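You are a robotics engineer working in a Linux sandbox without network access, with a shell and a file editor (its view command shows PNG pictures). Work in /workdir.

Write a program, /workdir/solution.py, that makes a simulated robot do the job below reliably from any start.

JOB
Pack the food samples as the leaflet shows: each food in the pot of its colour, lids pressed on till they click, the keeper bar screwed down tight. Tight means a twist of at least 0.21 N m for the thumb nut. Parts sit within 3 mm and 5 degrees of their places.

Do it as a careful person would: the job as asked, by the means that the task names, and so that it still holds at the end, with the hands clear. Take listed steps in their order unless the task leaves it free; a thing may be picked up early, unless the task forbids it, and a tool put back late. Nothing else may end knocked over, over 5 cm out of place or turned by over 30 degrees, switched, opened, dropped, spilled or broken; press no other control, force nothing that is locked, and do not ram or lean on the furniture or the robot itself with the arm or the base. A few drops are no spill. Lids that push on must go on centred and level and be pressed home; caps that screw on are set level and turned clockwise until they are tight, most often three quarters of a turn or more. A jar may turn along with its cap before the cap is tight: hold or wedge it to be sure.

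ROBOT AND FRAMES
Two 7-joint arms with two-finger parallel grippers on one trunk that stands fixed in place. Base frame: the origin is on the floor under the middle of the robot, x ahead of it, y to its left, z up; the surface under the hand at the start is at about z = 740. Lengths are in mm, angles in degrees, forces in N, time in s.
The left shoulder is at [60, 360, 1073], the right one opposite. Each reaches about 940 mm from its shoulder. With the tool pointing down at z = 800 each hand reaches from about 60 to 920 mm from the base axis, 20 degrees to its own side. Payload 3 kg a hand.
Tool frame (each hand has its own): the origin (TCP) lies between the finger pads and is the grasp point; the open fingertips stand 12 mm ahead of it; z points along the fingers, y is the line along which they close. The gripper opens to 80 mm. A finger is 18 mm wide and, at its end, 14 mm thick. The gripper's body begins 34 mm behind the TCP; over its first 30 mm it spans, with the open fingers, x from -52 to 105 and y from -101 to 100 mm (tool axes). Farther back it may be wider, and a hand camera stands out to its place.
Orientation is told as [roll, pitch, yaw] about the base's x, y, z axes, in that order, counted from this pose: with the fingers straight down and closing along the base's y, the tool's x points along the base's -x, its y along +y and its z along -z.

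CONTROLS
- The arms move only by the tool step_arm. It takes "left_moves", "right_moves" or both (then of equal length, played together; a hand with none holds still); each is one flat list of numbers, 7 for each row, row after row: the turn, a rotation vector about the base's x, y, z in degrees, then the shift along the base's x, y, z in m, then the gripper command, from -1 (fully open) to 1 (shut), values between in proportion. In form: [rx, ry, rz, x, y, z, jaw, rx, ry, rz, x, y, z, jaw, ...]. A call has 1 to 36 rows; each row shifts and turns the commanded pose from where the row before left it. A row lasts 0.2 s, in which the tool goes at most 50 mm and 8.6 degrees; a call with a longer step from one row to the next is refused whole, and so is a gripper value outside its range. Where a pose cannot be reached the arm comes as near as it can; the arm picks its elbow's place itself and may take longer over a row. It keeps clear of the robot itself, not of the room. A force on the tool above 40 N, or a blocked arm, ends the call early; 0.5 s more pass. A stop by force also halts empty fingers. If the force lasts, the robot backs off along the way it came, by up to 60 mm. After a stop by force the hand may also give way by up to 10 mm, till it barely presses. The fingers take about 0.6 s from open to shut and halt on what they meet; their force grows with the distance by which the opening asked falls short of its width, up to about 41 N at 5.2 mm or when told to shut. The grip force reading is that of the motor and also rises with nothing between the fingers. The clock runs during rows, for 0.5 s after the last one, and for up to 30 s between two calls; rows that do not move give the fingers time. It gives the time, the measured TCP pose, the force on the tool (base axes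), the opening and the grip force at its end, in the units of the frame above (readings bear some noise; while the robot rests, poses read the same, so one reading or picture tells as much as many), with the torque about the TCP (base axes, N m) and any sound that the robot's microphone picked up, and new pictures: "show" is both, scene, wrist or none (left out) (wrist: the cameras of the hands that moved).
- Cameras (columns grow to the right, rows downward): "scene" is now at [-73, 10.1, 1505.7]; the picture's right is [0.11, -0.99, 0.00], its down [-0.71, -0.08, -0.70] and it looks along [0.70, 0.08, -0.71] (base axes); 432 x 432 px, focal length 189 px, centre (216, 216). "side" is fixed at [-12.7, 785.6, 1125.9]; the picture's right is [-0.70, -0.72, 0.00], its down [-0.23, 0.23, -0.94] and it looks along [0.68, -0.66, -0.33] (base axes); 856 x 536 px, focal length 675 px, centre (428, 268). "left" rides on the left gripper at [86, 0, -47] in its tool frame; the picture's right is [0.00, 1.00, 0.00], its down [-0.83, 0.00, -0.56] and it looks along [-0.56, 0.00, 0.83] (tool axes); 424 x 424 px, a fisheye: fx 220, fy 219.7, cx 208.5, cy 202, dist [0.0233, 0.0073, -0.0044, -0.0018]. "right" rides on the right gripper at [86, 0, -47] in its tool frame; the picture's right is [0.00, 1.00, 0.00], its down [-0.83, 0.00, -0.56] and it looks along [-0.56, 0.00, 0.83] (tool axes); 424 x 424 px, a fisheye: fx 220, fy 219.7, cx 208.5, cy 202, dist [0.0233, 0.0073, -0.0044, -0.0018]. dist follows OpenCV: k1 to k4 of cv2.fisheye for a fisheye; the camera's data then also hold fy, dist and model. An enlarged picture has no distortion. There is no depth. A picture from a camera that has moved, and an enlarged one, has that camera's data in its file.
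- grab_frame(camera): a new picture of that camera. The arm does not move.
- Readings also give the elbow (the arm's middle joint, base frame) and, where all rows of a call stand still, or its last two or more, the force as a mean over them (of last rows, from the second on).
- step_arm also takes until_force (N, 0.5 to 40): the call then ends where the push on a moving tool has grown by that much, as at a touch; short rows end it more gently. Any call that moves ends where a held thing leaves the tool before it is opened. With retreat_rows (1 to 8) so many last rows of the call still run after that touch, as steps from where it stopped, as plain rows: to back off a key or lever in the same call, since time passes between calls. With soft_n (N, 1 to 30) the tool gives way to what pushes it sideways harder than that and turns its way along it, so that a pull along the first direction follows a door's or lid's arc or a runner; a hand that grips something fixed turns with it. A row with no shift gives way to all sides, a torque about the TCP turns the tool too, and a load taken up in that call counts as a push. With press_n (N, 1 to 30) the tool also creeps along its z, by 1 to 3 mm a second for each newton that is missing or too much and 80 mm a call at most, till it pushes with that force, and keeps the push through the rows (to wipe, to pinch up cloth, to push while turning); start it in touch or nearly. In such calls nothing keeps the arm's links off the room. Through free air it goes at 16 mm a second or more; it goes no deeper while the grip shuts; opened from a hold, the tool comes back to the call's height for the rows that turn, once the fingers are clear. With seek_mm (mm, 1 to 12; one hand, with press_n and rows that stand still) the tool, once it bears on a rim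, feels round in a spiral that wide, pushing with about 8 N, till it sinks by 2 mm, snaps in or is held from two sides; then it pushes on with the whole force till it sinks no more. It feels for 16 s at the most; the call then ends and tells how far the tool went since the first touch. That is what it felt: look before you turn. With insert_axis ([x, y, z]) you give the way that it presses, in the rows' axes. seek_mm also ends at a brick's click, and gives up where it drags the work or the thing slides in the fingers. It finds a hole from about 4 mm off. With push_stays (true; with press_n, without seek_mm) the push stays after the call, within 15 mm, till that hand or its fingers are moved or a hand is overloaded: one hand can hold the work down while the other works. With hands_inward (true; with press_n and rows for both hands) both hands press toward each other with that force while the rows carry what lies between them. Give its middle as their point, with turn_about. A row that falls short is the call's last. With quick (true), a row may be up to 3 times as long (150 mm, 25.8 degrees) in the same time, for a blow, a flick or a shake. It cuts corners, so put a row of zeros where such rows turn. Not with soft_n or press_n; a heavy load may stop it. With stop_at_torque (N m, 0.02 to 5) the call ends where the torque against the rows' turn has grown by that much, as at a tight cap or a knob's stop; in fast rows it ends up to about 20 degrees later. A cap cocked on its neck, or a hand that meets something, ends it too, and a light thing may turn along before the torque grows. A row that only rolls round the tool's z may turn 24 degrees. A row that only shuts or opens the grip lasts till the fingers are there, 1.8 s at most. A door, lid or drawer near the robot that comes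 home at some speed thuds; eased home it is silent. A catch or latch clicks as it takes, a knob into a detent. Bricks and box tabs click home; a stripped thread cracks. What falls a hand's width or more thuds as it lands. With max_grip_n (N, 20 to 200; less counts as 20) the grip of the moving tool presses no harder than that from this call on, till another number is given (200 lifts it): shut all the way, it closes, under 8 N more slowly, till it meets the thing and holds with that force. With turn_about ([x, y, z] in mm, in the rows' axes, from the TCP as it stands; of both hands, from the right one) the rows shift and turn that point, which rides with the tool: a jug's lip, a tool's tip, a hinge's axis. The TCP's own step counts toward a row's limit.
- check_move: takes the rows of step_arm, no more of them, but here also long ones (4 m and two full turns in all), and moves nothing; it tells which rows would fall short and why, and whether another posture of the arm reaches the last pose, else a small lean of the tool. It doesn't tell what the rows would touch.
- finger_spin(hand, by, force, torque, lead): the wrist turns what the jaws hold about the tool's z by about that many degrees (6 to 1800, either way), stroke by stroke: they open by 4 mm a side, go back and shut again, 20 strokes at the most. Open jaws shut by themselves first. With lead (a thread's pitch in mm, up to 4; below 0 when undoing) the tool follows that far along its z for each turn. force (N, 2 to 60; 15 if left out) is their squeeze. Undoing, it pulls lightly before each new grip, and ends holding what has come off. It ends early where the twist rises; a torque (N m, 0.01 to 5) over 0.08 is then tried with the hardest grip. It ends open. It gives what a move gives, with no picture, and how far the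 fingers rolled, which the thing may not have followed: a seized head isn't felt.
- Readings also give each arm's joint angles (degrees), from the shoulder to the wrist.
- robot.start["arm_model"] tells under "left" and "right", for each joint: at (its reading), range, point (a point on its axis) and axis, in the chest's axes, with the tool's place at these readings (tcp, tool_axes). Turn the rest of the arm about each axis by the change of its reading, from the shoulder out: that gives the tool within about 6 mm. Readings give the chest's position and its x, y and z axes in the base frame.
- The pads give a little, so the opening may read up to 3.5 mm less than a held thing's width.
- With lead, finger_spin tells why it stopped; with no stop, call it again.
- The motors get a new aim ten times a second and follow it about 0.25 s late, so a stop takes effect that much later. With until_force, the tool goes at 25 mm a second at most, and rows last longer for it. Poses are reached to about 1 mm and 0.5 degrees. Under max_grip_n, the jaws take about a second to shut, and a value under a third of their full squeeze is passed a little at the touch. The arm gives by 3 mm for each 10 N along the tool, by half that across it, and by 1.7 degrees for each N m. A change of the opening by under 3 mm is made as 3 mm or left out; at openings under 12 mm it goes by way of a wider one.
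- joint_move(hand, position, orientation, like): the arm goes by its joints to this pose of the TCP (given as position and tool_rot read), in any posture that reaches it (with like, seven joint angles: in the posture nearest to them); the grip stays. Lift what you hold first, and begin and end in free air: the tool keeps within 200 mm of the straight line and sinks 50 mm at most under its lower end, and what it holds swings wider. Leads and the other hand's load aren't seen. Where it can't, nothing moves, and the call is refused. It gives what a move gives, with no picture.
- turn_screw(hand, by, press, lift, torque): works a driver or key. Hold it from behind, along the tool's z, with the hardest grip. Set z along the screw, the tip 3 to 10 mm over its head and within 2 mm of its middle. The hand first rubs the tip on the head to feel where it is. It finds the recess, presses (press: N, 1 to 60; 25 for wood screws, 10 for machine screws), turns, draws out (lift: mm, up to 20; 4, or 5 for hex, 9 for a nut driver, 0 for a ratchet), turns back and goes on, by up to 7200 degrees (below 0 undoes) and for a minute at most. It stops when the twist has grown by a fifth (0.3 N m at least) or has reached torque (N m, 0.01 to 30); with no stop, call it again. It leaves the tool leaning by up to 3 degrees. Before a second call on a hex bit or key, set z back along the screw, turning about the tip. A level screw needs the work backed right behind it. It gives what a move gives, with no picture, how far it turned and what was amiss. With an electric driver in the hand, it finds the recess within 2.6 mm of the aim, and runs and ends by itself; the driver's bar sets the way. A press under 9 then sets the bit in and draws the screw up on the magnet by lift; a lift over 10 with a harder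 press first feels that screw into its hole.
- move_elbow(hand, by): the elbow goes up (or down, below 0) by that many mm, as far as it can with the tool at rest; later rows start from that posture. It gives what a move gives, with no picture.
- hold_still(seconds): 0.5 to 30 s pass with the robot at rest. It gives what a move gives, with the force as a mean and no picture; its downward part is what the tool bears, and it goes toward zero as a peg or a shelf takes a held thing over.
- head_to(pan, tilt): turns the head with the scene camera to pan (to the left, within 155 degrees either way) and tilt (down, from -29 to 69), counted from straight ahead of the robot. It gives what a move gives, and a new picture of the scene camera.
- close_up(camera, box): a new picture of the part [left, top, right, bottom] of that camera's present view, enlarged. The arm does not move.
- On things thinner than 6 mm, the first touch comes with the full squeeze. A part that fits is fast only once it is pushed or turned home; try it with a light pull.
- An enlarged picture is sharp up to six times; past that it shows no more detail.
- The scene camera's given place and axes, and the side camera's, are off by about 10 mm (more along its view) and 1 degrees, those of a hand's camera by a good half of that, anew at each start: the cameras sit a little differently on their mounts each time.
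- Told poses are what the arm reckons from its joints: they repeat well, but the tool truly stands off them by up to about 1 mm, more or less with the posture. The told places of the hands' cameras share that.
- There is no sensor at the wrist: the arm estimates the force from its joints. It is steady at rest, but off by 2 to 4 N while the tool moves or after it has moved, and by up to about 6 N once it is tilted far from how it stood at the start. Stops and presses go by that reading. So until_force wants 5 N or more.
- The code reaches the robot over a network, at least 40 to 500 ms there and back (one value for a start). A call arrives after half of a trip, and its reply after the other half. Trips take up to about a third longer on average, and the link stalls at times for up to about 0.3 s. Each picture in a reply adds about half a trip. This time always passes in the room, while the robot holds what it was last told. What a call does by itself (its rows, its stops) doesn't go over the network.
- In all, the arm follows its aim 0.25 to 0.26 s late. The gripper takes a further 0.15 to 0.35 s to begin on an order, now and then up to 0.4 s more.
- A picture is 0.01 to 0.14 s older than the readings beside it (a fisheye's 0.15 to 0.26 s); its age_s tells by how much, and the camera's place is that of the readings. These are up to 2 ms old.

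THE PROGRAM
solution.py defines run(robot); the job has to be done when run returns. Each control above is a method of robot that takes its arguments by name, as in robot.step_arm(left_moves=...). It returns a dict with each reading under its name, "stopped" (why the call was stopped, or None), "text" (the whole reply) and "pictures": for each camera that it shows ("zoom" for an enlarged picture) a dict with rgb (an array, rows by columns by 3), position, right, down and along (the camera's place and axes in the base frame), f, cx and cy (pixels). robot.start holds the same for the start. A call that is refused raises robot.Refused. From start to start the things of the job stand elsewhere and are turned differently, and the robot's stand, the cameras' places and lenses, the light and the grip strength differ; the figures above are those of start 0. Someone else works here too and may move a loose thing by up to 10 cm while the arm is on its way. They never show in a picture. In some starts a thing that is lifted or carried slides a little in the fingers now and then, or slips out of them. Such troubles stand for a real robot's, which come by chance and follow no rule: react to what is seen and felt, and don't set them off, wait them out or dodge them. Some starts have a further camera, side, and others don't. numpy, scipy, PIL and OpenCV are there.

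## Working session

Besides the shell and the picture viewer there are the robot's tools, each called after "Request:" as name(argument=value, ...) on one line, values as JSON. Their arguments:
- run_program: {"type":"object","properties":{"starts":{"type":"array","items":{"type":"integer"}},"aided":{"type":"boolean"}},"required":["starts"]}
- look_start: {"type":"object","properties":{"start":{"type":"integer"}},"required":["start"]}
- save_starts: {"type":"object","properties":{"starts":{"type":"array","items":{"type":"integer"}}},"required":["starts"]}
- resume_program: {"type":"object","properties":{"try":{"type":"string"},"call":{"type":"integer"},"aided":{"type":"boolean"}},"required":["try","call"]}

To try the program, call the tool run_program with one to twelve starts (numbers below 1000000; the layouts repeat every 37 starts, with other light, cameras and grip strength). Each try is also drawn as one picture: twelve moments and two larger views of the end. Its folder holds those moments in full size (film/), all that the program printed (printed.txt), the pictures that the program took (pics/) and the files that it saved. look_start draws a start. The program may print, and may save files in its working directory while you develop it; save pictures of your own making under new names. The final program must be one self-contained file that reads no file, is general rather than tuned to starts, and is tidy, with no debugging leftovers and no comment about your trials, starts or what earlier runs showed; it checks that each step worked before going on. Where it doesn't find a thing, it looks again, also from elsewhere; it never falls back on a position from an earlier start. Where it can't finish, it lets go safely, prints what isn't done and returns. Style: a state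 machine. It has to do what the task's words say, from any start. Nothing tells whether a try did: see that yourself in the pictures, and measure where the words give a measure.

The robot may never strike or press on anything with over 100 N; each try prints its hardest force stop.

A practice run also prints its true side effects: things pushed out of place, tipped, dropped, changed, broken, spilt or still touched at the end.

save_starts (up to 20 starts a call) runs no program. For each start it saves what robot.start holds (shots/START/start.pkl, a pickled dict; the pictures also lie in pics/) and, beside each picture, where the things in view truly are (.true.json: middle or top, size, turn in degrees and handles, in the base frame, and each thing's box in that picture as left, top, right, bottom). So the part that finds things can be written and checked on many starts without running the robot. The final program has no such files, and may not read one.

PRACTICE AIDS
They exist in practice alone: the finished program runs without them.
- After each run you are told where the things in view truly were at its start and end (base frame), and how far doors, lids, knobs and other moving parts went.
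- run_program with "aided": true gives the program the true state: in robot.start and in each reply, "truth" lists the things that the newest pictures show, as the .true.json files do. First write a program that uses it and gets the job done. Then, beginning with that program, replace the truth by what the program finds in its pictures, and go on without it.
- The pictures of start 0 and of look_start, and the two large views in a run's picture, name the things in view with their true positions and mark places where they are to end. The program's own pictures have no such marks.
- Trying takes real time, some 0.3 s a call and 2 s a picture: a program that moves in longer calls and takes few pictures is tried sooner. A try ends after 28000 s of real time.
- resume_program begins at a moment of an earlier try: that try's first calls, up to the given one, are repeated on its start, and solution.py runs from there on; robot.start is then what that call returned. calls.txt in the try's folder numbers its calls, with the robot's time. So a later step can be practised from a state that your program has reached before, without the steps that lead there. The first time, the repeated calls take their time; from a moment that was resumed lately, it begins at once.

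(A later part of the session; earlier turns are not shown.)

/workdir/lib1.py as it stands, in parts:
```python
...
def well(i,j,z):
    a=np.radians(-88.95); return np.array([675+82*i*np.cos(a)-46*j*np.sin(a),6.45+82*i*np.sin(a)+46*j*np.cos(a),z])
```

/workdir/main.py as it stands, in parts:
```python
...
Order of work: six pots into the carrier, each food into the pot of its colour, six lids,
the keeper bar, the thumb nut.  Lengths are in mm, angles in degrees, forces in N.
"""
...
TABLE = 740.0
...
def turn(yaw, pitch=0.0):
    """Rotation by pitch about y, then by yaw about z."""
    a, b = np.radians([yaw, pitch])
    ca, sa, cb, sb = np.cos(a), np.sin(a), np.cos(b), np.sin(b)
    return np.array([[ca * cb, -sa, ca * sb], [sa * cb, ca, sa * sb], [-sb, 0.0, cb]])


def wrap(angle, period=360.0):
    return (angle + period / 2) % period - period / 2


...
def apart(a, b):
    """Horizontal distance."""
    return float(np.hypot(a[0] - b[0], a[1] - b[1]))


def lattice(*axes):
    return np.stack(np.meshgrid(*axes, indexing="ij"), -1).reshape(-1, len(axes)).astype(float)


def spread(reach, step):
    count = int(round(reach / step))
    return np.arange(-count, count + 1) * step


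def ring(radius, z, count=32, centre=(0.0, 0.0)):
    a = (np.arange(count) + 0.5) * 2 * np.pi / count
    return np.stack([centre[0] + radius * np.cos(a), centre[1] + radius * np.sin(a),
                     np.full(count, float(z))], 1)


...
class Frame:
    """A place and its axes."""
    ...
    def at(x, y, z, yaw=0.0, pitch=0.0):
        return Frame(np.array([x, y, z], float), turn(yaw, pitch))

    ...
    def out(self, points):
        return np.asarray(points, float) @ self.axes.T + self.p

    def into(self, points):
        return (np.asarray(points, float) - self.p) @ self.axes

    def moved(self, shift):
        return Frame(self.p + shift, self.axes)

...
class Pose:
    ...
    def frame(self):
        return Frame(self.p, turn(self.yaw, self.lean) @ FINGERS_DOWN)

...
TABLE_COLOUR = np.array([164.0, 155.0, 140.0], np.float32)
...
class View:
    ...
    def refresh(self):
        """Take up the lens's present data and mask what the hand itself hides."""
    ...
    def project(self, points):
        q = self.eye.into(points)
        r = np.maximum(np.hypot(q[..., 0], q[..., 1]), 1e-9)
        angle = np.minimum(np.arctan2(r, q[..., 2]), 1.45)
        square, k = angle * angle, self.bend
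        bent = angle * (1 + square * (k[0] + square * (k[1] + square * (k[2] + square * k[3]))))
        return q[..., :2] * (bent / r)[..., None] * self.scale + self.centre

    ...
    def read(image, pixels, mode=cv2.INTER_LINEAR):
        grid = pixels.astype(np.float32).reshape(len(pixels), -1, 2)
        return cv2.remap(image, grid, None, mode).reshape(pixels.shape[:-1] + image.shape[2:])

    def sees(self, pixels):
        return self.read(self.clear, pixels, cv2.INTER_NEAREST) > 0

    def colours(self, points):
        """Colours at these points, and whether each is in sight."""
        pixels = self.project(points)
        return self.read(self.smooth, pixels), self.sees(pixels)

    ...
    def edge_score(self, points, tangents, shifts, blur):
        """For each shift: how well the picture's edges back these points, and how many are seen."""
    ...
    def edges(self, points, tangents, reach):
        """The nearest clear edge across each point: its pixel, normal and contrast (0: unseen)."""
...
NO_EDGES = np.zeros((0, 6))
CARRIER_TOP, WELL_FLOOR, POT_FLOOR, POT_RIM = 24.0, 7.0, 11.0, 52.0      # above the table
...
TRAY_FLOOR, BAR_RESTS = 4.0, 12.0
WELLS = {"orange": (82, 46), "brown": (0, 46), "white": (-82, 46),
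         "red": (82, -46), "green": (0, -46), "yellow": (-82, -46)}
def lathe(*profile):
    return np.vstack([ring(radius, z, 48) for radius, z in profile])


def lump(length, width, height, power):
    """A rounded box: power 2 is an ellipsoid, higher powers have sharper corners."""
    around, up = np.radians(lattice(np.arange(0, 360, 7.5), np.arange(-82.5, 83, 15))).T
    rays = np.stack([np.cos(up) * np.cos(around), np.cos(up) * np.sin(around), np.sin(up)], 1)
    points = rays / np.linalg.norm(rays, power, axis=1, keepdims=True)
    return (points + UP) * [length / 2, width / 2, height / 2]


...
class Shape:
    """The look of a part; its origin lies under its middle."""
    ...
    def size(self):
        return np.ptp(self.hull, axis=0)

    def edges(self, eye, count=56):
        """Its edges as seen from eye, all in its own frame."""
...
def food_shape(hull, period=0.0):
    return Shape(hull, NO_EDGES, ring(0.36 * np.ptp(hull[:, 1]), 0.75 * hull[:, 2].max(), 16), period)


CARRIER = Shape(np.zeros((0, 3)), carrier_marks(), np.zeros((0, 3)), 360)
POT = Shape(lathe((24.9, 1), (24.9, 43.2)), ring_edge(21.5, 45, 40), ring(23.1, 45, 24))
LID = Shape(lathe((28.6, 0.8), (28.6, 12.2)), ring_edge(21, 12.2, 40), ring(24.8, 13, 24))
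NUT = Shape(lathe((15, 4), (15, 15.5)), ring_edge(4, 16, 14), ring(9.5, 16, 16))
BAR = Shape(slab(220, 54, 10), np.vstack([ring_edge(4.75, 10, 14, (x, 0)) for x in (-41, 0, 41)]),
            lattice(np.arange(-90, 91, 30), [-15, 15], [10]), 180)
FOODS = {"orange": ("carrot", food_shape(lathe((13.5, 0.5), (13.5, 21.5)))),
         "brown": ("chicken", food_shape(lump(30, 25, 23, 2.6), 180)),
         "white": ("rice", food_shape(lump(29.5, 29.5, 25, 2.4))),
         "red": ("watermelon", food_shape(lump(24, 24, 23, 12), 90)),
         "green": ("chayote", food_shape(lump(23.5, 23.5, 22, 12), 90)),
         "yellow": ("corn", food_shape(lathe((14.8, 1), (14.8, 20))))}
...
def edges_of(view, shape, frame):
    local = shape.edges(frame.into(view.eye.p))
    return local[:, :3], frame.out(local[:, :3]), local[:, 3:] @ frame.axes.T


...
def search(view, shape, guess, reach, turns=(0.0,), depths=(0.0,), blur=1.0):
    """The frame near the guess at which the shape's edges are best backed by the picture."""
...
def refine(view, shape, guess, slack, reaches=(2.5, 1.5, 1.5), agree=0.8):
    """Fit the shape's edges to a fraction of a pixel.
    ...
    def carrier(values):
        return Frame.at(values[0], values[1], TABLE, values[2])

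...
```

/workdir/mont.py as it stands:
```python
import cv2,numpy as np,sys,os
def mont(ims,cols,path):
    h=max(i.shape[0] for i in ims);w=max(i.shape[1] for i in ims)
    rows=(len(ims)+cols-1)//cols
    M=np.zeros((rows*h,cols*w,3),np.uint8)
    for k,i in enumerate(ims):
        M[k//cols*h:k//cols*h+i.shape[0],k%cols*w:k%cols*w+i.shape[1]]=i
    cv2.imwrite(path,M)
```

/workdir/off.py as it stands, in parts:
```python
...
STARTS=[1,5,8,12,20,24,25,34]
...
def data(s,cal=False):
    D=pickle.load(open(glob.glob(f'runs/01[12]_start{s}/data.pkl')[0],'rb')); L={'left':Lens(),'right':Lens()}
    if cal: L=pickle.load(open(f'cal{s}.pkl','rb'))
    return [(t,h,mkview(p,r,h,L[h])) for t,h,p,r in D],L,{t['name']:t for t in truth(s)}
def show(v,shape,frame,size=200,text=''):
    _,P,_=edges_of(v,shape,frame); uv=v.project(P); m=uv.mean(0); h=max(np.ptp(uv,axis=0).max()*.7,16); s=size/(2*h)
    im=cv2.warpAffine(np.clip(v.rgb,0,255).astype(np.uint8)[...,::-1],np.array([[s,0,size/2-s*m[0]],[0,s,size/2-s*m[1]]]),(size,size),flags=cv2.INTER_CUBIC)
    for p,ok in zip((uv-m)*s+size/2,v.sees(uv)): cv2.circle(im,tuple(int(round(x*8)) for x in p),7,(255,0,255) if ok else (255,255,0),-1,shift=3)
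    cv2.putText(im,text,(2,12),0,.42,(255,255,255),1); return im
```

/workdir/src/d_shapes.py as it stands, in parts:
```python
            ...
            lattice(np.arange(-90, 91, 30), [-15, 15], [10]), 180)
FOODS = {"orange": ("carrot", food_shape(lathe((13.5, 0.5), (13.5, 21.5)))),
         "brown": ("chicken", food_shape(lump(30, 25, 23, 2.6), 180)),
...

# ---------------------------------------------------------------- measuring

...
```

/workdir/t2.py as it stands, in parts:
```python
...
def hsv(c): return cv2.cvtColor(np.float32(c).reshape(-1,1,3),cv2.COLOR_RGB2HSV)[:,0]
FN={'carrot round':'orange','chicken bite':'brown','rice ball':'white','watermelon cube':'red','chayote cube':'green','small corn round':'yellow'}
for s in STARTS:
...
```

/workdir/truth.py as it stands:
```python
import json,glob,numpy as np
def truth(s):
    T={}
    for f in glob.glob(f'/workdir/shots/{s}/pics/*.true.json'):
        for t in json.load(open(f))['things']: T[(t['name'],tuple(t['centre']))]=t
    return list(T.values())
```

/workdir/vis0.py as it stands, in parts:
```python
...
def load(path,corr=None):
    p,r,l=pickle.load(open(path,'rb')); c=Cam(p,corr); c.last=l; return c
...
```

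View /workdir/v.png

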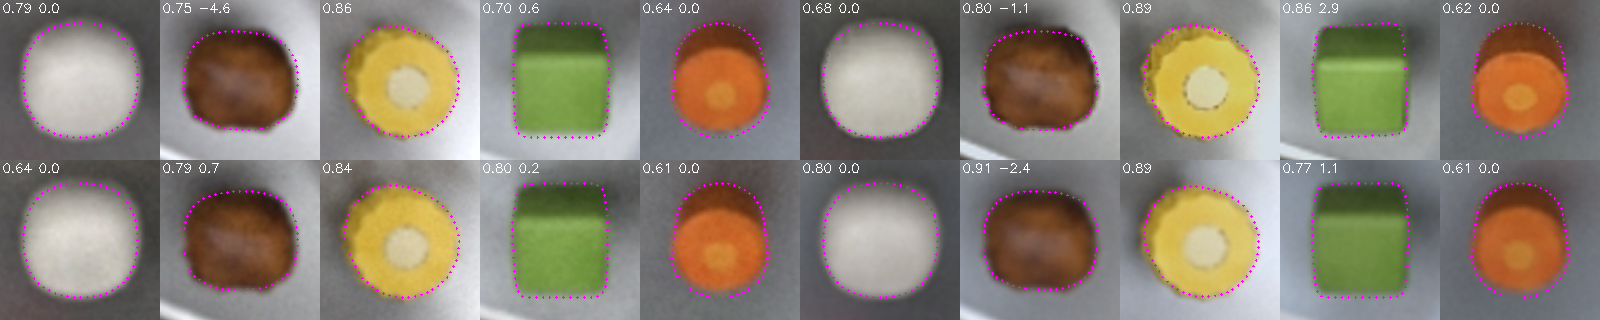

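```bash
cd /workdir && cat > t3.py <<'E'
from off import *
FN={'carrot round':'orange','chicken bite':'brown','rice ball':'white','watermelon cube':'red','chayote cube':'green','small corn round':'yellow'}
mk={'orange':(lambda p:lathe((p[0],p[2]),(p[1],p[3])),[13.5,13.5,.5,21.5]),'yellow':(lambda p:lathe((p[0],p[2]),(p[1],p[3])),[14.8,14.8,1,20]),
'brown':(lambda p:lump(p[0],p[1],p[2],p[3])+[0,0,p[4]],[30,25,23,2.6,0]),'white':(lambda p:lump(p[0],p[1],p[2],p[3])+[0,0,p[4]],[29.5,29.5,25,2.4,0]),
'red':(lambda p:lump(p[0],p[1],p[2],p[3])+[0,0,p[4]],[24,24,23,12,0]),'green':(lambda p:lump(p[0],p[1],p[2],p[3])+[0,0,p[4]],[23.5,23.5,22,12,0])}
DS=[data(s,True) for s in STARTS]
for n,c in FN.items():
    f,p=mk[c]; p=np.array(p,float); obs=[]
    for V,L,T in DS:
        g=Frame.at(*T[n]['centre'][:2],744,T[n]['yaw'])
        for t,h,v in V:
            _,P,_=edges_of(v,FOODS[c][1],g)
            if v.sees(v.project(P)).mean()>.95 and np.linalg.norm(g.p-v.eye.p)<215 and t not in('survey','calib'): obs.append([v,g,g])
    def cost(p):
        sh=food_shape(f(p)); tot=[]
        for o in obs:
            v=o[0]; _,P,Tn=edges_of(v,sh,o[1]); fo,nn,ct=v.edges(P,Tn,2.5); r=((v.project(P)-fo)*nn).sum(1); tot.append(np.log1p((r/.7)**2).mean())
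        return np.mean(tot)
    from scipy.optimize import minimize
    for it in range(3):
        for o in obs: o[1]=refine(o[0],food_shape(f(p)),o[1],[5,5,0,0,0,0]).frame
        p=minimize(cost,p,method='Powell',options=dict(maxfev=250,xtol=.05),bounds=[(x-max(2,x*.0),x+2) if not(i==3 and c not in('orange','yellow')) else (max(2,x*.6),x*1.5) for i,x in enumerate(mk[c][1])]).x
    fits=[refine(o[0],food_shape(f(p)),o[1],[5,5,0,0,0,0]) for o in obs]
    print(n,len(obs),p,round(cost(p),2),np.percentile([x.support for x in fits],[0,50]),np.mean([o[2].into(x.frame.p) for x,o in zip(fits,obs)],0),np.max([apart(o[2].p,x.frame.p) for x,o in zip(fits,obs)]).round(1))
E
python t3.py
```

```text
carrot round 23 [12.93 13.32  2.23 20.63] 0.09 [0.86 1.  ] [-0.03 -0.28  0.  ] 1.3
chicken bite 17 [29.48 24.81 24.9   2.77 -1.1 ] 0.25 [0.84 0.93] [ 0.17 -0.02  0.  ] 1.2
rice ball 19 [30.56 29.57 25.46  2.44 -0.81] 0.34 [0.79 0.91] [-0.01  0.6   0.  ] 2.2
watermelon cube 10 [23.2  23.39 22.47 13.89  0.12] 0.1 [0.91 1.  ] [ 0.33 -0.05  0.  ] 0.9
chayote cube 13 [24.06 22.68 21.5  11.3  -0.14] 0.2 [0.68 0.96] [0.01 0.36 0.  ] 1.6
small corn round 28 [15.23 15.2   2.55 19.  ] 0.31 [0.71 0.91] [-0.14 -0.01  0.  ] 1.6
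```

```bash
cd /workdir && python - <<'E'
import re
s=open('src/d_shapes.py').read()
a=s.index('FOODS = {'); b=s.index('# ---------------------------------------------------------------- measuring')
s=s[:a]+'''FOODS = {"orange": ("carrot", food_shape(lathe((13, 2), (13.3, 20.7)))),
         "brown": ("chicken", food_shape(lump(29.5, 24.8, 23.5, 2.75), 180)),
         "white": ("rice", food_shape(lump(30, 30, 24.7, 2.45))),
         "red": ("watermelon", food_shape(lump(23.3, 23.3, 22.5, 13), 90)),
         "green": ("chayote", food_shape(lump(23.4, 23.4, 21.5, 12), 90)),
         "yellow": ("corn", food_shape(lathe((15.2, 2.5), (15.2, 19))))}


'''+s[b:]
open('src/d_shapes.py','w').write(s)
E
cat > t4.py <<'E'
from off import *
def hsv(c): return cv2.cvtColor(np.float32(c),cv2.COLOR_RGB2HSV)
IM=[]
xs,ys=np.arange(1200,200,-4),np.arange(850,-650,-4)
G=lattice(xs,ys,[740]).reshape(len(xs),len(ys),3)
for s in STARTS[:8]:
    V,L,T=data(s,True); n=0;k=0
    for t,h,v in V:
        if t!='survey': continue
        col,ok=v.colours(G); ok&=np.linalg.norm(G-v.eye.p,axis=2)<720; H=hsv(col)
        m=ok&(abs(H[...,0]-37)<16)&(abs(H[...,1]-.15)<.06)&(H[...,2]>100)
        lv=np.median(H[...,2][m]); m&=H[...,2]<1.13*lv
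        n=n+m; k=k+ok
    im=np.dstack([(k>0)*80,(n>0)*160,n/np.maximum(k,1)*255]).astype(np.uint8)
    IM.append(im)
mont(IM,4,'v.png')
E
python t4.py
```

```text
(no output)
```

View /workdir/v.png

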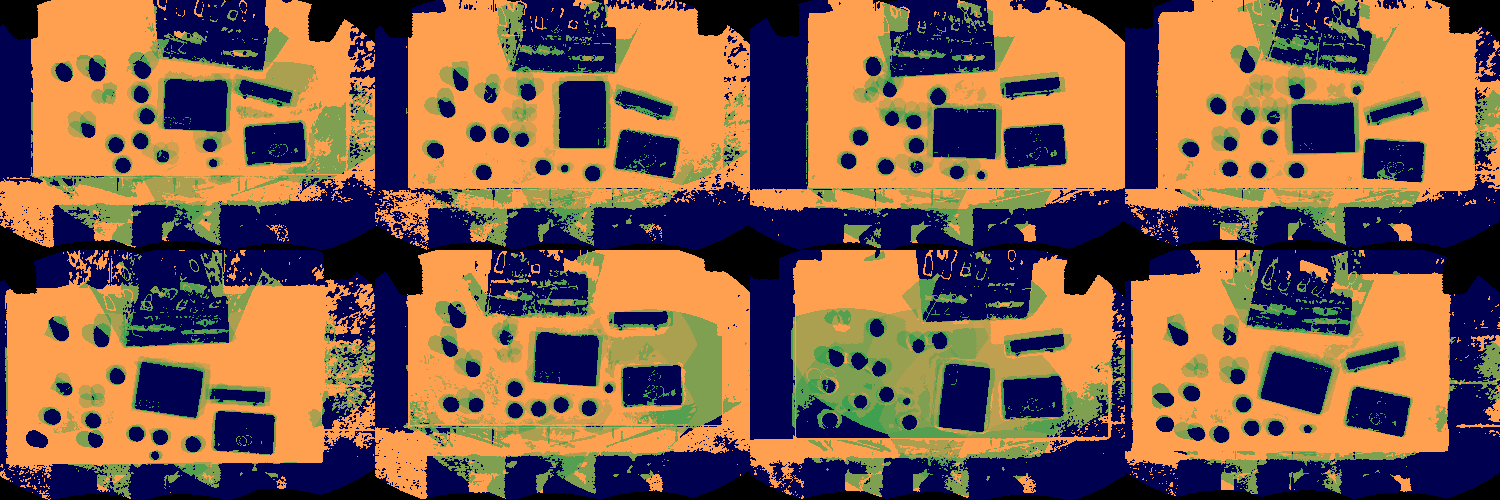

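```bash
cd /workdir && cat > t5.py <<'E'
from off import *
V,L,T=data(8,True)
c=np.mean([T[n]['centre'] for n in ('carrot round','chicken bite','rice ball','watermelon cube','chayote cube','small corn round')],0); yaw=T['carrot round']['yaw']
F=Frame.at(c[0],c[1],740,yaw); IM=[]
vs=[v for t,h,v in V if t in('rice ball','chicken bite','chayote cube','carrot round','keeper bar')]
for z in (4,9,14,19):
    row=[]
    for v in vs[:4]:
        G=lattice(np.arange(-100,100,.5),np.arange(-140,140,.5),[z])[:,[1,0,2]].reshape(400,560,3)
        col,ok=v.colours(F.out(G)); row.append(col*ok[...,None])
    # average of views: sharp where z is right
    IM.append(np.clip(np.mean(row,0),0,255).astype(np.uint8)[200:,:,::-1])
    IM.append(np.clip(np.mean(row,0),0,255).astype(np.uint8)[:200,:,::-1])
mont([IM[i] for i in (1,3,0,2,5,7,4,6)],2,'v.png')
E
python t5.py
```

```text
(no output)
```

View /workdir/v.png

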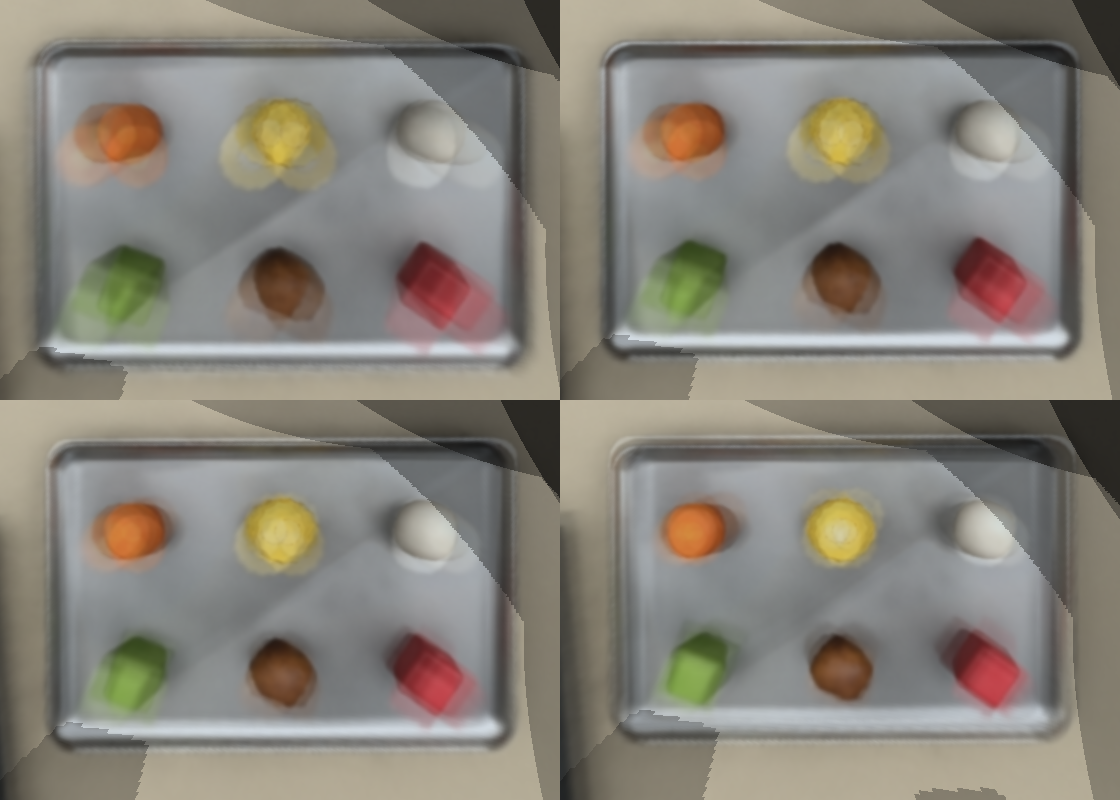

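```bash
cd /workdir && cat > t6.py <<'E'
from off import *
IM=[]
for s in STARTS:
    V,L,T=data(s,True)
    c=np.mean([T[n]['centre'] for n in ('carrot round','chicken bite','rice ball','watermelon cube','chayote cube','small corn round')],0); F=Frame.at(c[0],c[1],740,T['carrot round']['yaw'])
    G=lattice(np.arange(-90,90,2),np.arange(-130,130,2),[16])[:,[1,0,2]].reshape(90,130,3)
    vs=[v for t,h,v in V if (t=='survey' and h=='right') or t in('rice ball','chicken bite','carrot round')]
    row=[]
    for v in vs[:5]:
        col,ok=v.colours(F.out(G)); w=(col[...,0]-col[...,2])/col.max(2)
        row.append(np.hstack([np.clip(col[...,::-1],0,255),np.dstack([np.clip(128+w*1000,0,255)]*3)]).astype(np.uint8))
    IM+=row+[row[0]*0]*(5-len(row))
mont(IM,5,'v.png')
E
python t6.py
```

```text
/workdir/t6.py:10: RuntimeWarning: invalid value encountered in divide
  col,ok=v.colours(F.out(G)); w=(col[...,0]-col[...,2])/col.max(2)
/workdir/t6.py:11: RuntimeWarning: invalid value encountered in cast
  row.append(np.hstack([np.clip(col[...,::-1],0,255),np.dstack([np.clip(128+w*1000,0,255)]*3)]).astype(np.uint8))
```

View /workdir/v.png

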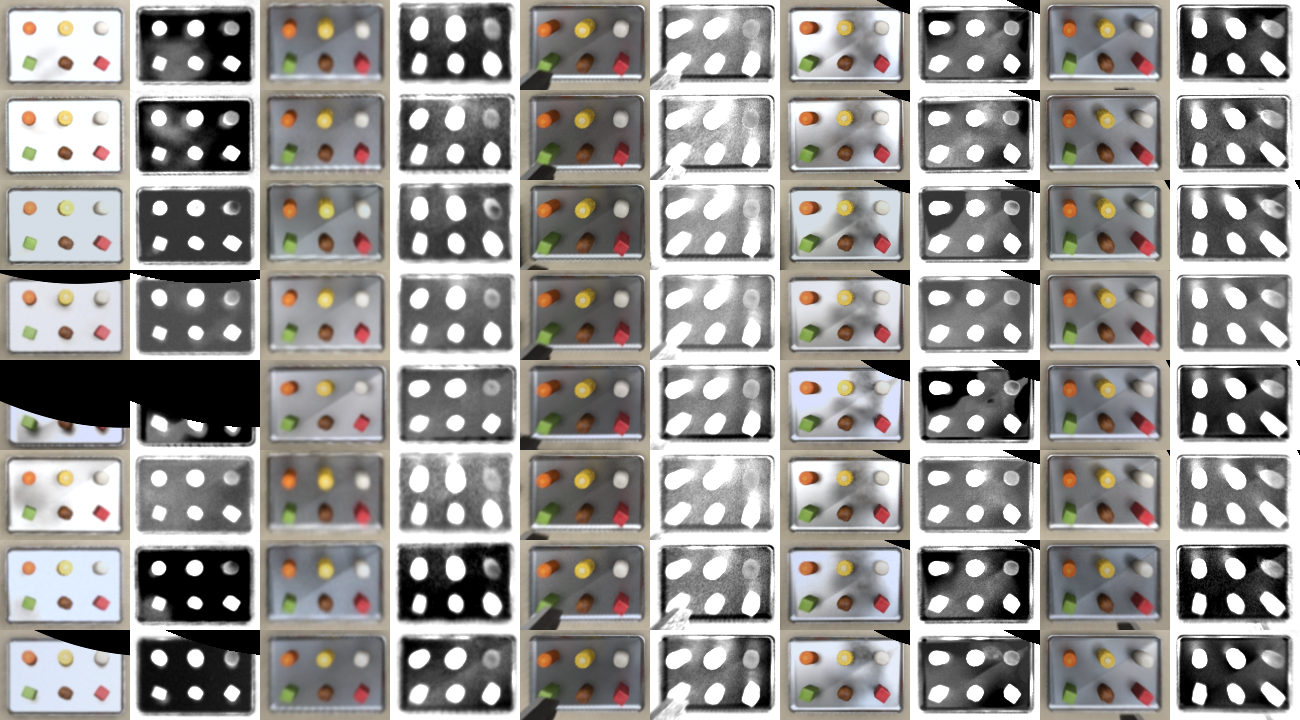

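```bash
cd /workdir && cat > src/e_bench.py <<'E'

# ---------------------------------------------------------------- what lies on the table

TINTS = {       # ranges of hue, saturation and value, with the table balanced to TABLE_COLOUR
    "red": ((-25, 11), (0.3, 1), (35, 999)), "orange": ((11, 31), (0.45, 1), (105, 999)),
    "brown": ((5, 35), (0.27, 1), (12, 130)), "yellow": ((33, 66), (0.3, 1), (60, 999)),
    "green": ((70, 165), (0.22, 1), (20, 999)), "blue": ((200, 235), (0.38, 1), (70, 999)),
    "white": ((-40, 320), (0, 0.095), (110, 999)), "rice": ((-30, 120), (0, 0.115), (135, 999)),
    "brass": ((28, 62), (0.3, 1), (50, 999)), "slate": ((190, 260), (0.08, 0.5), (25, 135)),
    "table": ((21, 53), (0.09, 0.22), (80, 999))}
LEAFLET_WIDTH, LEAFLET_HEIGHT, LEAFLET_LEAN = 420.0, 297.0, 31.0
TRAY_SIZE = (238.0, 158.0, 11.0)


def tinted(rgb, colour):
    hsv = cv2.cvtColor(np.ascontiguousarray(rgb, np.float32).reshape(-1, 1, 3), cv2.COLOR_RGB2HSV)[:, 0]
    hsv[:, 0] = (hsv[:, 0] + 40) % 360 - 40
    low, high = np.array(TINTS[colour]).T
    return ((hsv >= low) & (hsv <= high)).all(1).reshape(rgb.shape[:-1])


def leaflet_point(up, across):
    """A point of the leaflet's face, in the frame of the middle of its lower edge."""
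    lean = np.radians(LEAFLET_LEAN)
    return np.stack([up * np.sin(lean), across, 5.5 + up * np.cos(lean)], -1)


LEAFLET = Shape(leaflet_point(*lattice([0, LEAFLET_HEIGHT], [-LEAFLET_WIDTH / 2, LEAFLET_WIDTH / 2]).T),
                NO_EDGES, np.zeros((0, 3)), 360)


class Map:
    """A level grid over a part of the table."""

    def __init__(self, xs, ys, step):
        self.xs, self.ys, self.step = np.arange(*xs, step), np.arange(*ys, step), step

    def points(self, z):
        return lattice(self.xs, self.ys, [z]).reshape(len(self.xs), len(self.ys), 3)

    def sample(self, view, z, farthest=720):
        points = self.points(z)
        rgb, seen = view.colours(points)
        return rgb, seen & (np.linalg.norm(points - view.eye.p, axis=2) < farthest)

    def mean(self, layer, radius, region, yaw=0.0):
        """At each place, the layer's mean over region(x, y), turned by yaw."""
        offsets = spread(radius, self.step)
        x, y, _ = (lattice(offsets, offsets, [0]) @ turn(yaw)).T
        kernel = region(x, y).reshape(len(offsets), -1).astype(np.float32)
        return cv2.filter2D(layer.astype(np.float32), -1, kernel / kernel.sum(),
                            borderType=cv2.BORDER_CONSTANT)

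    def peaks(self, response, count, least, spacing):
        response = response.copy()
        for _ in range(count):
            i, j = np.unravel_index(response.argmax(), response.shape)
            if response[i, j] < least:
                return
            yield self.xs[i], self.ys[j], float(response[i, j])
            cv2.circle(response, (int(j), int(i)), int(spacing / self.step), -1.0, -1)

    def rectangles(self, inside, around, length, width, yaws, count=1, least=0.0):
        """Places (score, x, y, yaw) of a rectangle that is `inside` within and `around` outside."""
        def depth(x, y):
            return np.maximum(np.abs(x) - length / 2, np.abs(y) - width / 2)

        radius, found = np.hypot(length, width) / 2 + 30, []
        for yaw in yaws:
            response = (self.mean(inside, radius, lambda x, y: (depth(x, y) < 0) & (depth(x, y) > -45), yaw)
                        + self.mean(around, radius, lambda x, y: np.abs(depth(x, y) - 12) < 9, yaw)) / 2
            found += [(score, x, y, yaw) for x, y, score in self.peaks(response, count, least, 80)]
        best = []
        for place in sorted(found, reverse=True):
            if all(apart(place[1:], other[1:]) > 60 for other in best):
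                best.append(place)
        return best[:count]


WORK_AREA = Map((250, 1250), (-650, 850), 4.0)
TABLE_MIDDLE = Map((520, 820), (-400, 600), 10.0)


def table_colour(views):
    """The commonest colour in the middle of the table."""
    pixels = np.vstack([rgb[seen] for rgb, seen in (TABLE_MIDDLE.sample(v, TABLE, 600) for v in views)])
    colour = np.percentile(pixels, 60, axis=0)
    for margin in (0.2, 0.12, 0.1):
        colour = np.median(pixels[np.abs(pixels / colour - 1).max(1) < margin], 0)
    return colour


def bare_table(views):
    """Where any of these views shows the bare table, and where none of them does."""
    bare = covered = False
    for view in views:
        rgb, seen = WORK_AREA.sample(view, TABLE + 3)
        alike = seen & tinted(rgb, "table")
        middle = alike & (np.abs(WORK_AREA.points(0)[..., 0] - 680) < 170)
        level = np.median(rgb[middle, 0]) if middle.sum() > 200 else TABLE_COLOUR[0]
        bare, covered = bare | (alike & (rgb[..., 0] < 1.14 * level)), covered | seen
    return bare, covered & ~bare


def label_match(view, carrier):
    """How well the labels' colours agree with the wells', were the carrier to lie like this."""
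    hits = []
    for colour, (x, y) in WELLS.items():
        rgb, seen = view.colours(carrier.out(lattice(x + spread(28, 7), np.sign(y) * np.array([79, 84, 89]),
                                                     [CARRIER_TOP])))
        hits += list(tinted(rgb, colour)[seen])
    return np.sum(hits) / 162


def fit_carrier(view, guess, reach, loose=False):
    """loose: the camera is not calibrated yet, so the height is left free as well."""
    if loose:
        frame = search(view, CARRIER, guess, reach, (-3, 0, 3), spread(18, 6), 2.0)
        return refine(view, CARRIER, frame, (10, 10, 10, 1, 1, 3), (4, 2.5, 1.5, 1.5))
    frame = search(view, CARRIER, guess, reach, spread(reach / 5, 1.5), blur=1.5)
    return refine(view, CARRIER, frame, (5, 5, 0, 0, 0, 3), (3, 1.5, 1.5))


def find_carrier(views):
    """The carrier's frame, from views that may be taken from afar; None if they do not show it."""
    best, found = 0.2, None
    for view in views:
        rgb, seen = WORK_AREA.sample(view, TABLE + CARRIER_TOP, 560)
        slate = seen & tinted(rgb, "slate")
        for _, x, y, yaw in WORK_AREA.rectangles(slate, seen & ~slate, 250, 170, range(0, 180, 6), 1, 0.6):
            fit = fit_carrier(view, Frame.at(x, y, TABLE, yaw), 20, loose=True)
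            for frame in (fit.frame, fit.frame @ Frame.at(0, 0, 0, 180)):
                score = fit.support * label_match(view, frame)
                if score > best:
                    best, found = score, Frame.at(*frame.p[:2], TABLE, frame.yaw)
    return found


def find_leaflet(views, bare, covered):
    """The frame of the middle of the leaflet's lower edge, x pointing away from its face."""
    def plate(x, y):
        return (x > 0) & (x < 130) & (np.abs(y) < LEAFLET_WIDTH / 2)

    def margin(x, y):
        return (x > -25) & (x < 100) & (np.abs(y) < LEAFLET_WIDTH / 2 + 30) & ~plate(x, y)

    places = []
    for yaw in spread(36, 3):
        response = WORK_AREA.mean(covered, 270, plate, yaw) + WORK_AREA.mean(bare, 270, margin, yaw)
        places += [(score, x, y, yaw) for x, y, score in WORK_AREA.peaks(response, 1, 1.35, 0)]
    if not places:
        return None
    _, x, y, yaw = max(places)
    shifts, best = lattice(spread(18, 2), spread(18, 2), [0]), []
    for frame in (Frame.at(x, y, TABLE, yaw + angle) for angle in spread(3, 1)):
        score = sum(view.edge_score(*edges_of(view, LEAFLET, frame)[1:], shifts, 1.0)[0] for view in views)
        best.append((score.max(), frame.moved(shifts[score.argmax()])))
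    return max(best, key=lambda entry: entry[0])[1]


def within(frame, points, length, width):
    local = frame.into(points)
    return (np.abs(local[..., 0]) < length / 2) & (np.abs(local[..., 1]) < width / 2)


def solid(shape):
    """Points over a part's sides and top, to test the hand's clearance against."""
    length, width, height = shape.size[0], shape.size[1], shape.hull[:, 2].max()
    if shape is BAR:
        return lattice(np.linspace(-110, 110, 23), np.linspace(-27, 27, 5), [-8, height])
    radius = max(length, width) / 2 * (1.25 if shape.period == 90 else 1.0)
    height += 1.8 * (shape is POT)
    levels = np.arange(height, 2, -13)
    return np.vstack([ring(radius, z, int(radius)) for z in levels] + [ring(radius / 2, height, 8)])


@dataclass(eq=False)
class Part:
    name: str
    kind: str                   # pot, food, lid, bar or nut
    shape: Shape
    tint: str
    frame: Frame = None         # None while it is not known where it is
    seated: bool = False

    @property
    def radius(self):
        return self.shape.size[1] / 2

    @property
    def height(self):
        return self.shape.hull[:, 2].max()


Sighting = namedtuple("Sighting", "score part frame")


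class Bench:
    """Where everything is, as far as the cameras have shown."""

    def __init__(self):
        self.carrier = self.leaflet = self.tray = None
        self.pots = {c: Part(f"{c} pot", "pot", POT, c) for c in WELLS}
        self.foods = {c: Part(name, "food", shape, "rice" if c == "white" else c)
                      for c, (name, shape) in FOODS.items()}
        self.lids = [Part("lid", "lid", LID, "blue") for _ in WELLS]
        self.bar = Part("keeper bar", "bar", BAR, "white")
        self.nut = Part("thumb nut", "nut", NUT, "brass")
        self.parts = [*self.pots.values(), *self.foods.values(), *self.lids, self.bar, self.nut]

    def find_furniture(self, views):
        bare, covered = bare_table(views)
        self.leaflet = find_leaflet(views, bare, covered) or self.leaflet
        points = WORK_AREA.points(TABLE)
        other = within(self.carrier, points, 250, 188)
        if self.leaflet:
            other |= within(self.leaflet @ Frame.at(250, 0, 0), points, 500, LEAFLET_WIDTH + 60)
        for _, x, y, yaw in WORK_AREA.rectangles(covered & ~other, bare, *TRAY_SIZE[:2], range(0, 180, 3), 1, 0.75):
            self.tray = Frame.at(x, y, TABLE, yaw)

    def floor(self, part, x, y):
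        """Height of what a loose part rests on at this place."""
        if part.kind == "bar":
            return TABLE + BAR_RESTS
        if self.tray and within(self.tray, [x, y, TABLE], TRAY_SIZE[0] - 30, TRAY_SIZE[1] - 30):
            return TABLE + TRAY_FLOOR
        return TABLE

    def off_limits(self, part, point):
        return (within(self.carrier, point, 250 + part.radius, 188 + part.radius)
                or bool(self.leaflet and within(self.leaflet @ Frame.at(400, 0, 0), point, 800, LEAFLET_WIDTH)))

    def likeness(self, view, part, frame):
        """How well the colours in and round the part's outline suit it, from 0 to 1."""
        points = part.shape.skin
        if part.kind == "pot":
            points = np.vstack([points, ring(17, 36, 16), ring(17, 14, 16)])
        rgb, seen = view.colours(frame.out(points))
        if seen.mean() < 0.4:
            return 0.0
        share = tinted(rgb, part.tint)[seen].mean()
        if part.kind == "nut":
            hole, _ = view.colours(frame.out([[0, 0, 15.0]]))
            share *= hole[0, 0] < 0.85 * np.median(rgb[seen, 0])
        return float(share)

    def measure(self, view, part, guess, reach):
        """The part's frame near the guess, and how sure that is, from 0 to 1."""
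        shape = part.shape
        turns = spread(shape.period / 2, 9)[1:] if part.kind == "food" and shape.period else (0.0,)
        frame = search(view, shape, guess, reach, spread(4, 2) if shape is BAR else turns)
        fit = refine(view, shape, frame, (5, 5, 0, 0, 0, 8 * bool(shape.period)))
        return fit.frame, fit.support * self.likeness(view, part, fit.frame)

    def sightings(self, view, parts):
        """Every place in this view that looks like one of these parts."""
        x, y, z = view.eye.p
        farthest = min(2.2 * (z - TABLE), 560)
        area = Map((x - farthest, x + farthest), (y - farthest, y + farthest), 3.0)
        layers, found = {}, []
        for part in {part.name: part for part in parts}.values():
            level = TABLE + {"pot": 24, "lid": 11, "bar": 20}.get(part.kind, 14)
            if level not in layers:
                layers[level] = area.sample(view, level, farthest)
            rgb, seen = layers[level]
            mask, radius = seen & tinted(rgb, part.tint), part.radius
            if part.kind == "bar":
                places = [place[1:] for place in
                          area.rectangles(mask, seen & ~mask, 220, 54, range(0, 180, 6), 2, 0.7)]
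            else:
                inner = 20 if part.kind == "lid" else 0
                response = (area.mean(mask, radius, lambda u, v: (np.hypot(u, v) >= inner) & (np.hypot(u, v) < radius))
                            - area.mean(mask, radius + 22, lambda u, v: np.abs(np.hypot(u, v) - radius - 15) < 6))
                places = [(u, v, 0.0) for u, v, _ in area.peaks(response, 10, 0.25, 2 * radius)]
            for u, v, yaw in places:
                if not self.off_limits(part, [u, v, TABLE]):
                    frame, score = self.measure(view, part, Frame.at(u, v, self.floor(part, u, v), yaw), 11)
                    if score > 0.3:
                        found.append(Sighting(score, part, frame))
        return found

E
cat > t7.py <<'E'
from off import *
import collections
NM={'carrot round':'carrot','chicken bite':'chicken','rice ball':'rice','watermelon cube':'watermelon','chayote cube':'chayote','small corn round':'corn','pot lid':'lid','keeper bar':'keeper bar'}
IM=[]
for s in STARTS:
    V,L,T=data(s); t0=time.time()
    for h in L:
        L[h].gain=TABLE_COLOUR/table_colour([v for t,hh,v in V if hh==h and t=='survey'])
    vs=[v for t,h,v in V if t=='survey']
    for v in vs: v.refresh()
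    B=Bench(); B.carrier=find_carrier(vs); c=T['sample carrier']; t1=time.time()
    B.find_furniture(vs); l0=B.leaflet
    e=(apart(B.carrier.p,c['centre']),wrap(B.carrier.yaw-c['yaw']))
    C=pickle.load(open(f'cal{s}.pkl','rb'))
    for h in L: L[h].error=C[h].error
    for t,h,v in V: v.refresh()
    pickle.dump(L,open(f'cal{s}.pkl','wb'))
    B.carrier=Frame.at(*c['centre'][:2],740,c['yaw']); t2=time.time(); B.find_furniture(vs); t3=time.time()
    S=[B.sightings(v,B.parts) for v in vs]
    print(s,np.array(e),'leaf',l0.p[:2],B.leaflet.p[:2],round(B.leaflet.yaw),'tray',B.tray.p[:2],round(B.tray.yaw),np.array([t1-t0,t3-t2,time.time()-t3]))
    pickle.dump((B,S),open(f'sg{s}.pkl','wb'))
    IM.append(show(vs[3],LEAFLET,B.leaflet,300))
mont(IM,4,'v.png')
E
python t7.py
```

```text
1 [ 9.39 -0.  ] leaf [924.  14.] [940.   6.] -5 tray [ 626. -250.] 93 [1.26 0.72 6.07]
5 [3.98 0.28] leaf [906.  98.] [904. 100.] -1 tray [ 586. -234.] 81 [1.33 0.72 5.69]
8 [8.35 0.78] leaf [898.  72.] [898.  76.] 4 tray [ 614. -286.] 93 [1.32 0.72 5.9 ]
12 [4.72 0.51] leaf [924.  88.] [914.  90.] -7 tray [ 558. -222.] 87 [1.41 0.76 5.99]
20 [8.7  0.51] leaf [816. 152.] [816. 142.] 3 tray [ 470. -126.] 87 [1.32 0.73 4.88]
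24 [4.77 0.11] leaf [922. 202.] [922. 206.] 1 tray [ 658. -254.] 90 [1.36 0.74 5.52]
25 [11.5  -0.51] leaf [912. -52.] [912. -48.] 2 tray [ 610. -278.] 93 [1.43 0.74 5.82]
34 [ 3.7  -0.54] leaf [868. 160.] [864. 162.] -5 tray [ 554. -162.] 78 [1.41 0.72 5.3 ]
```

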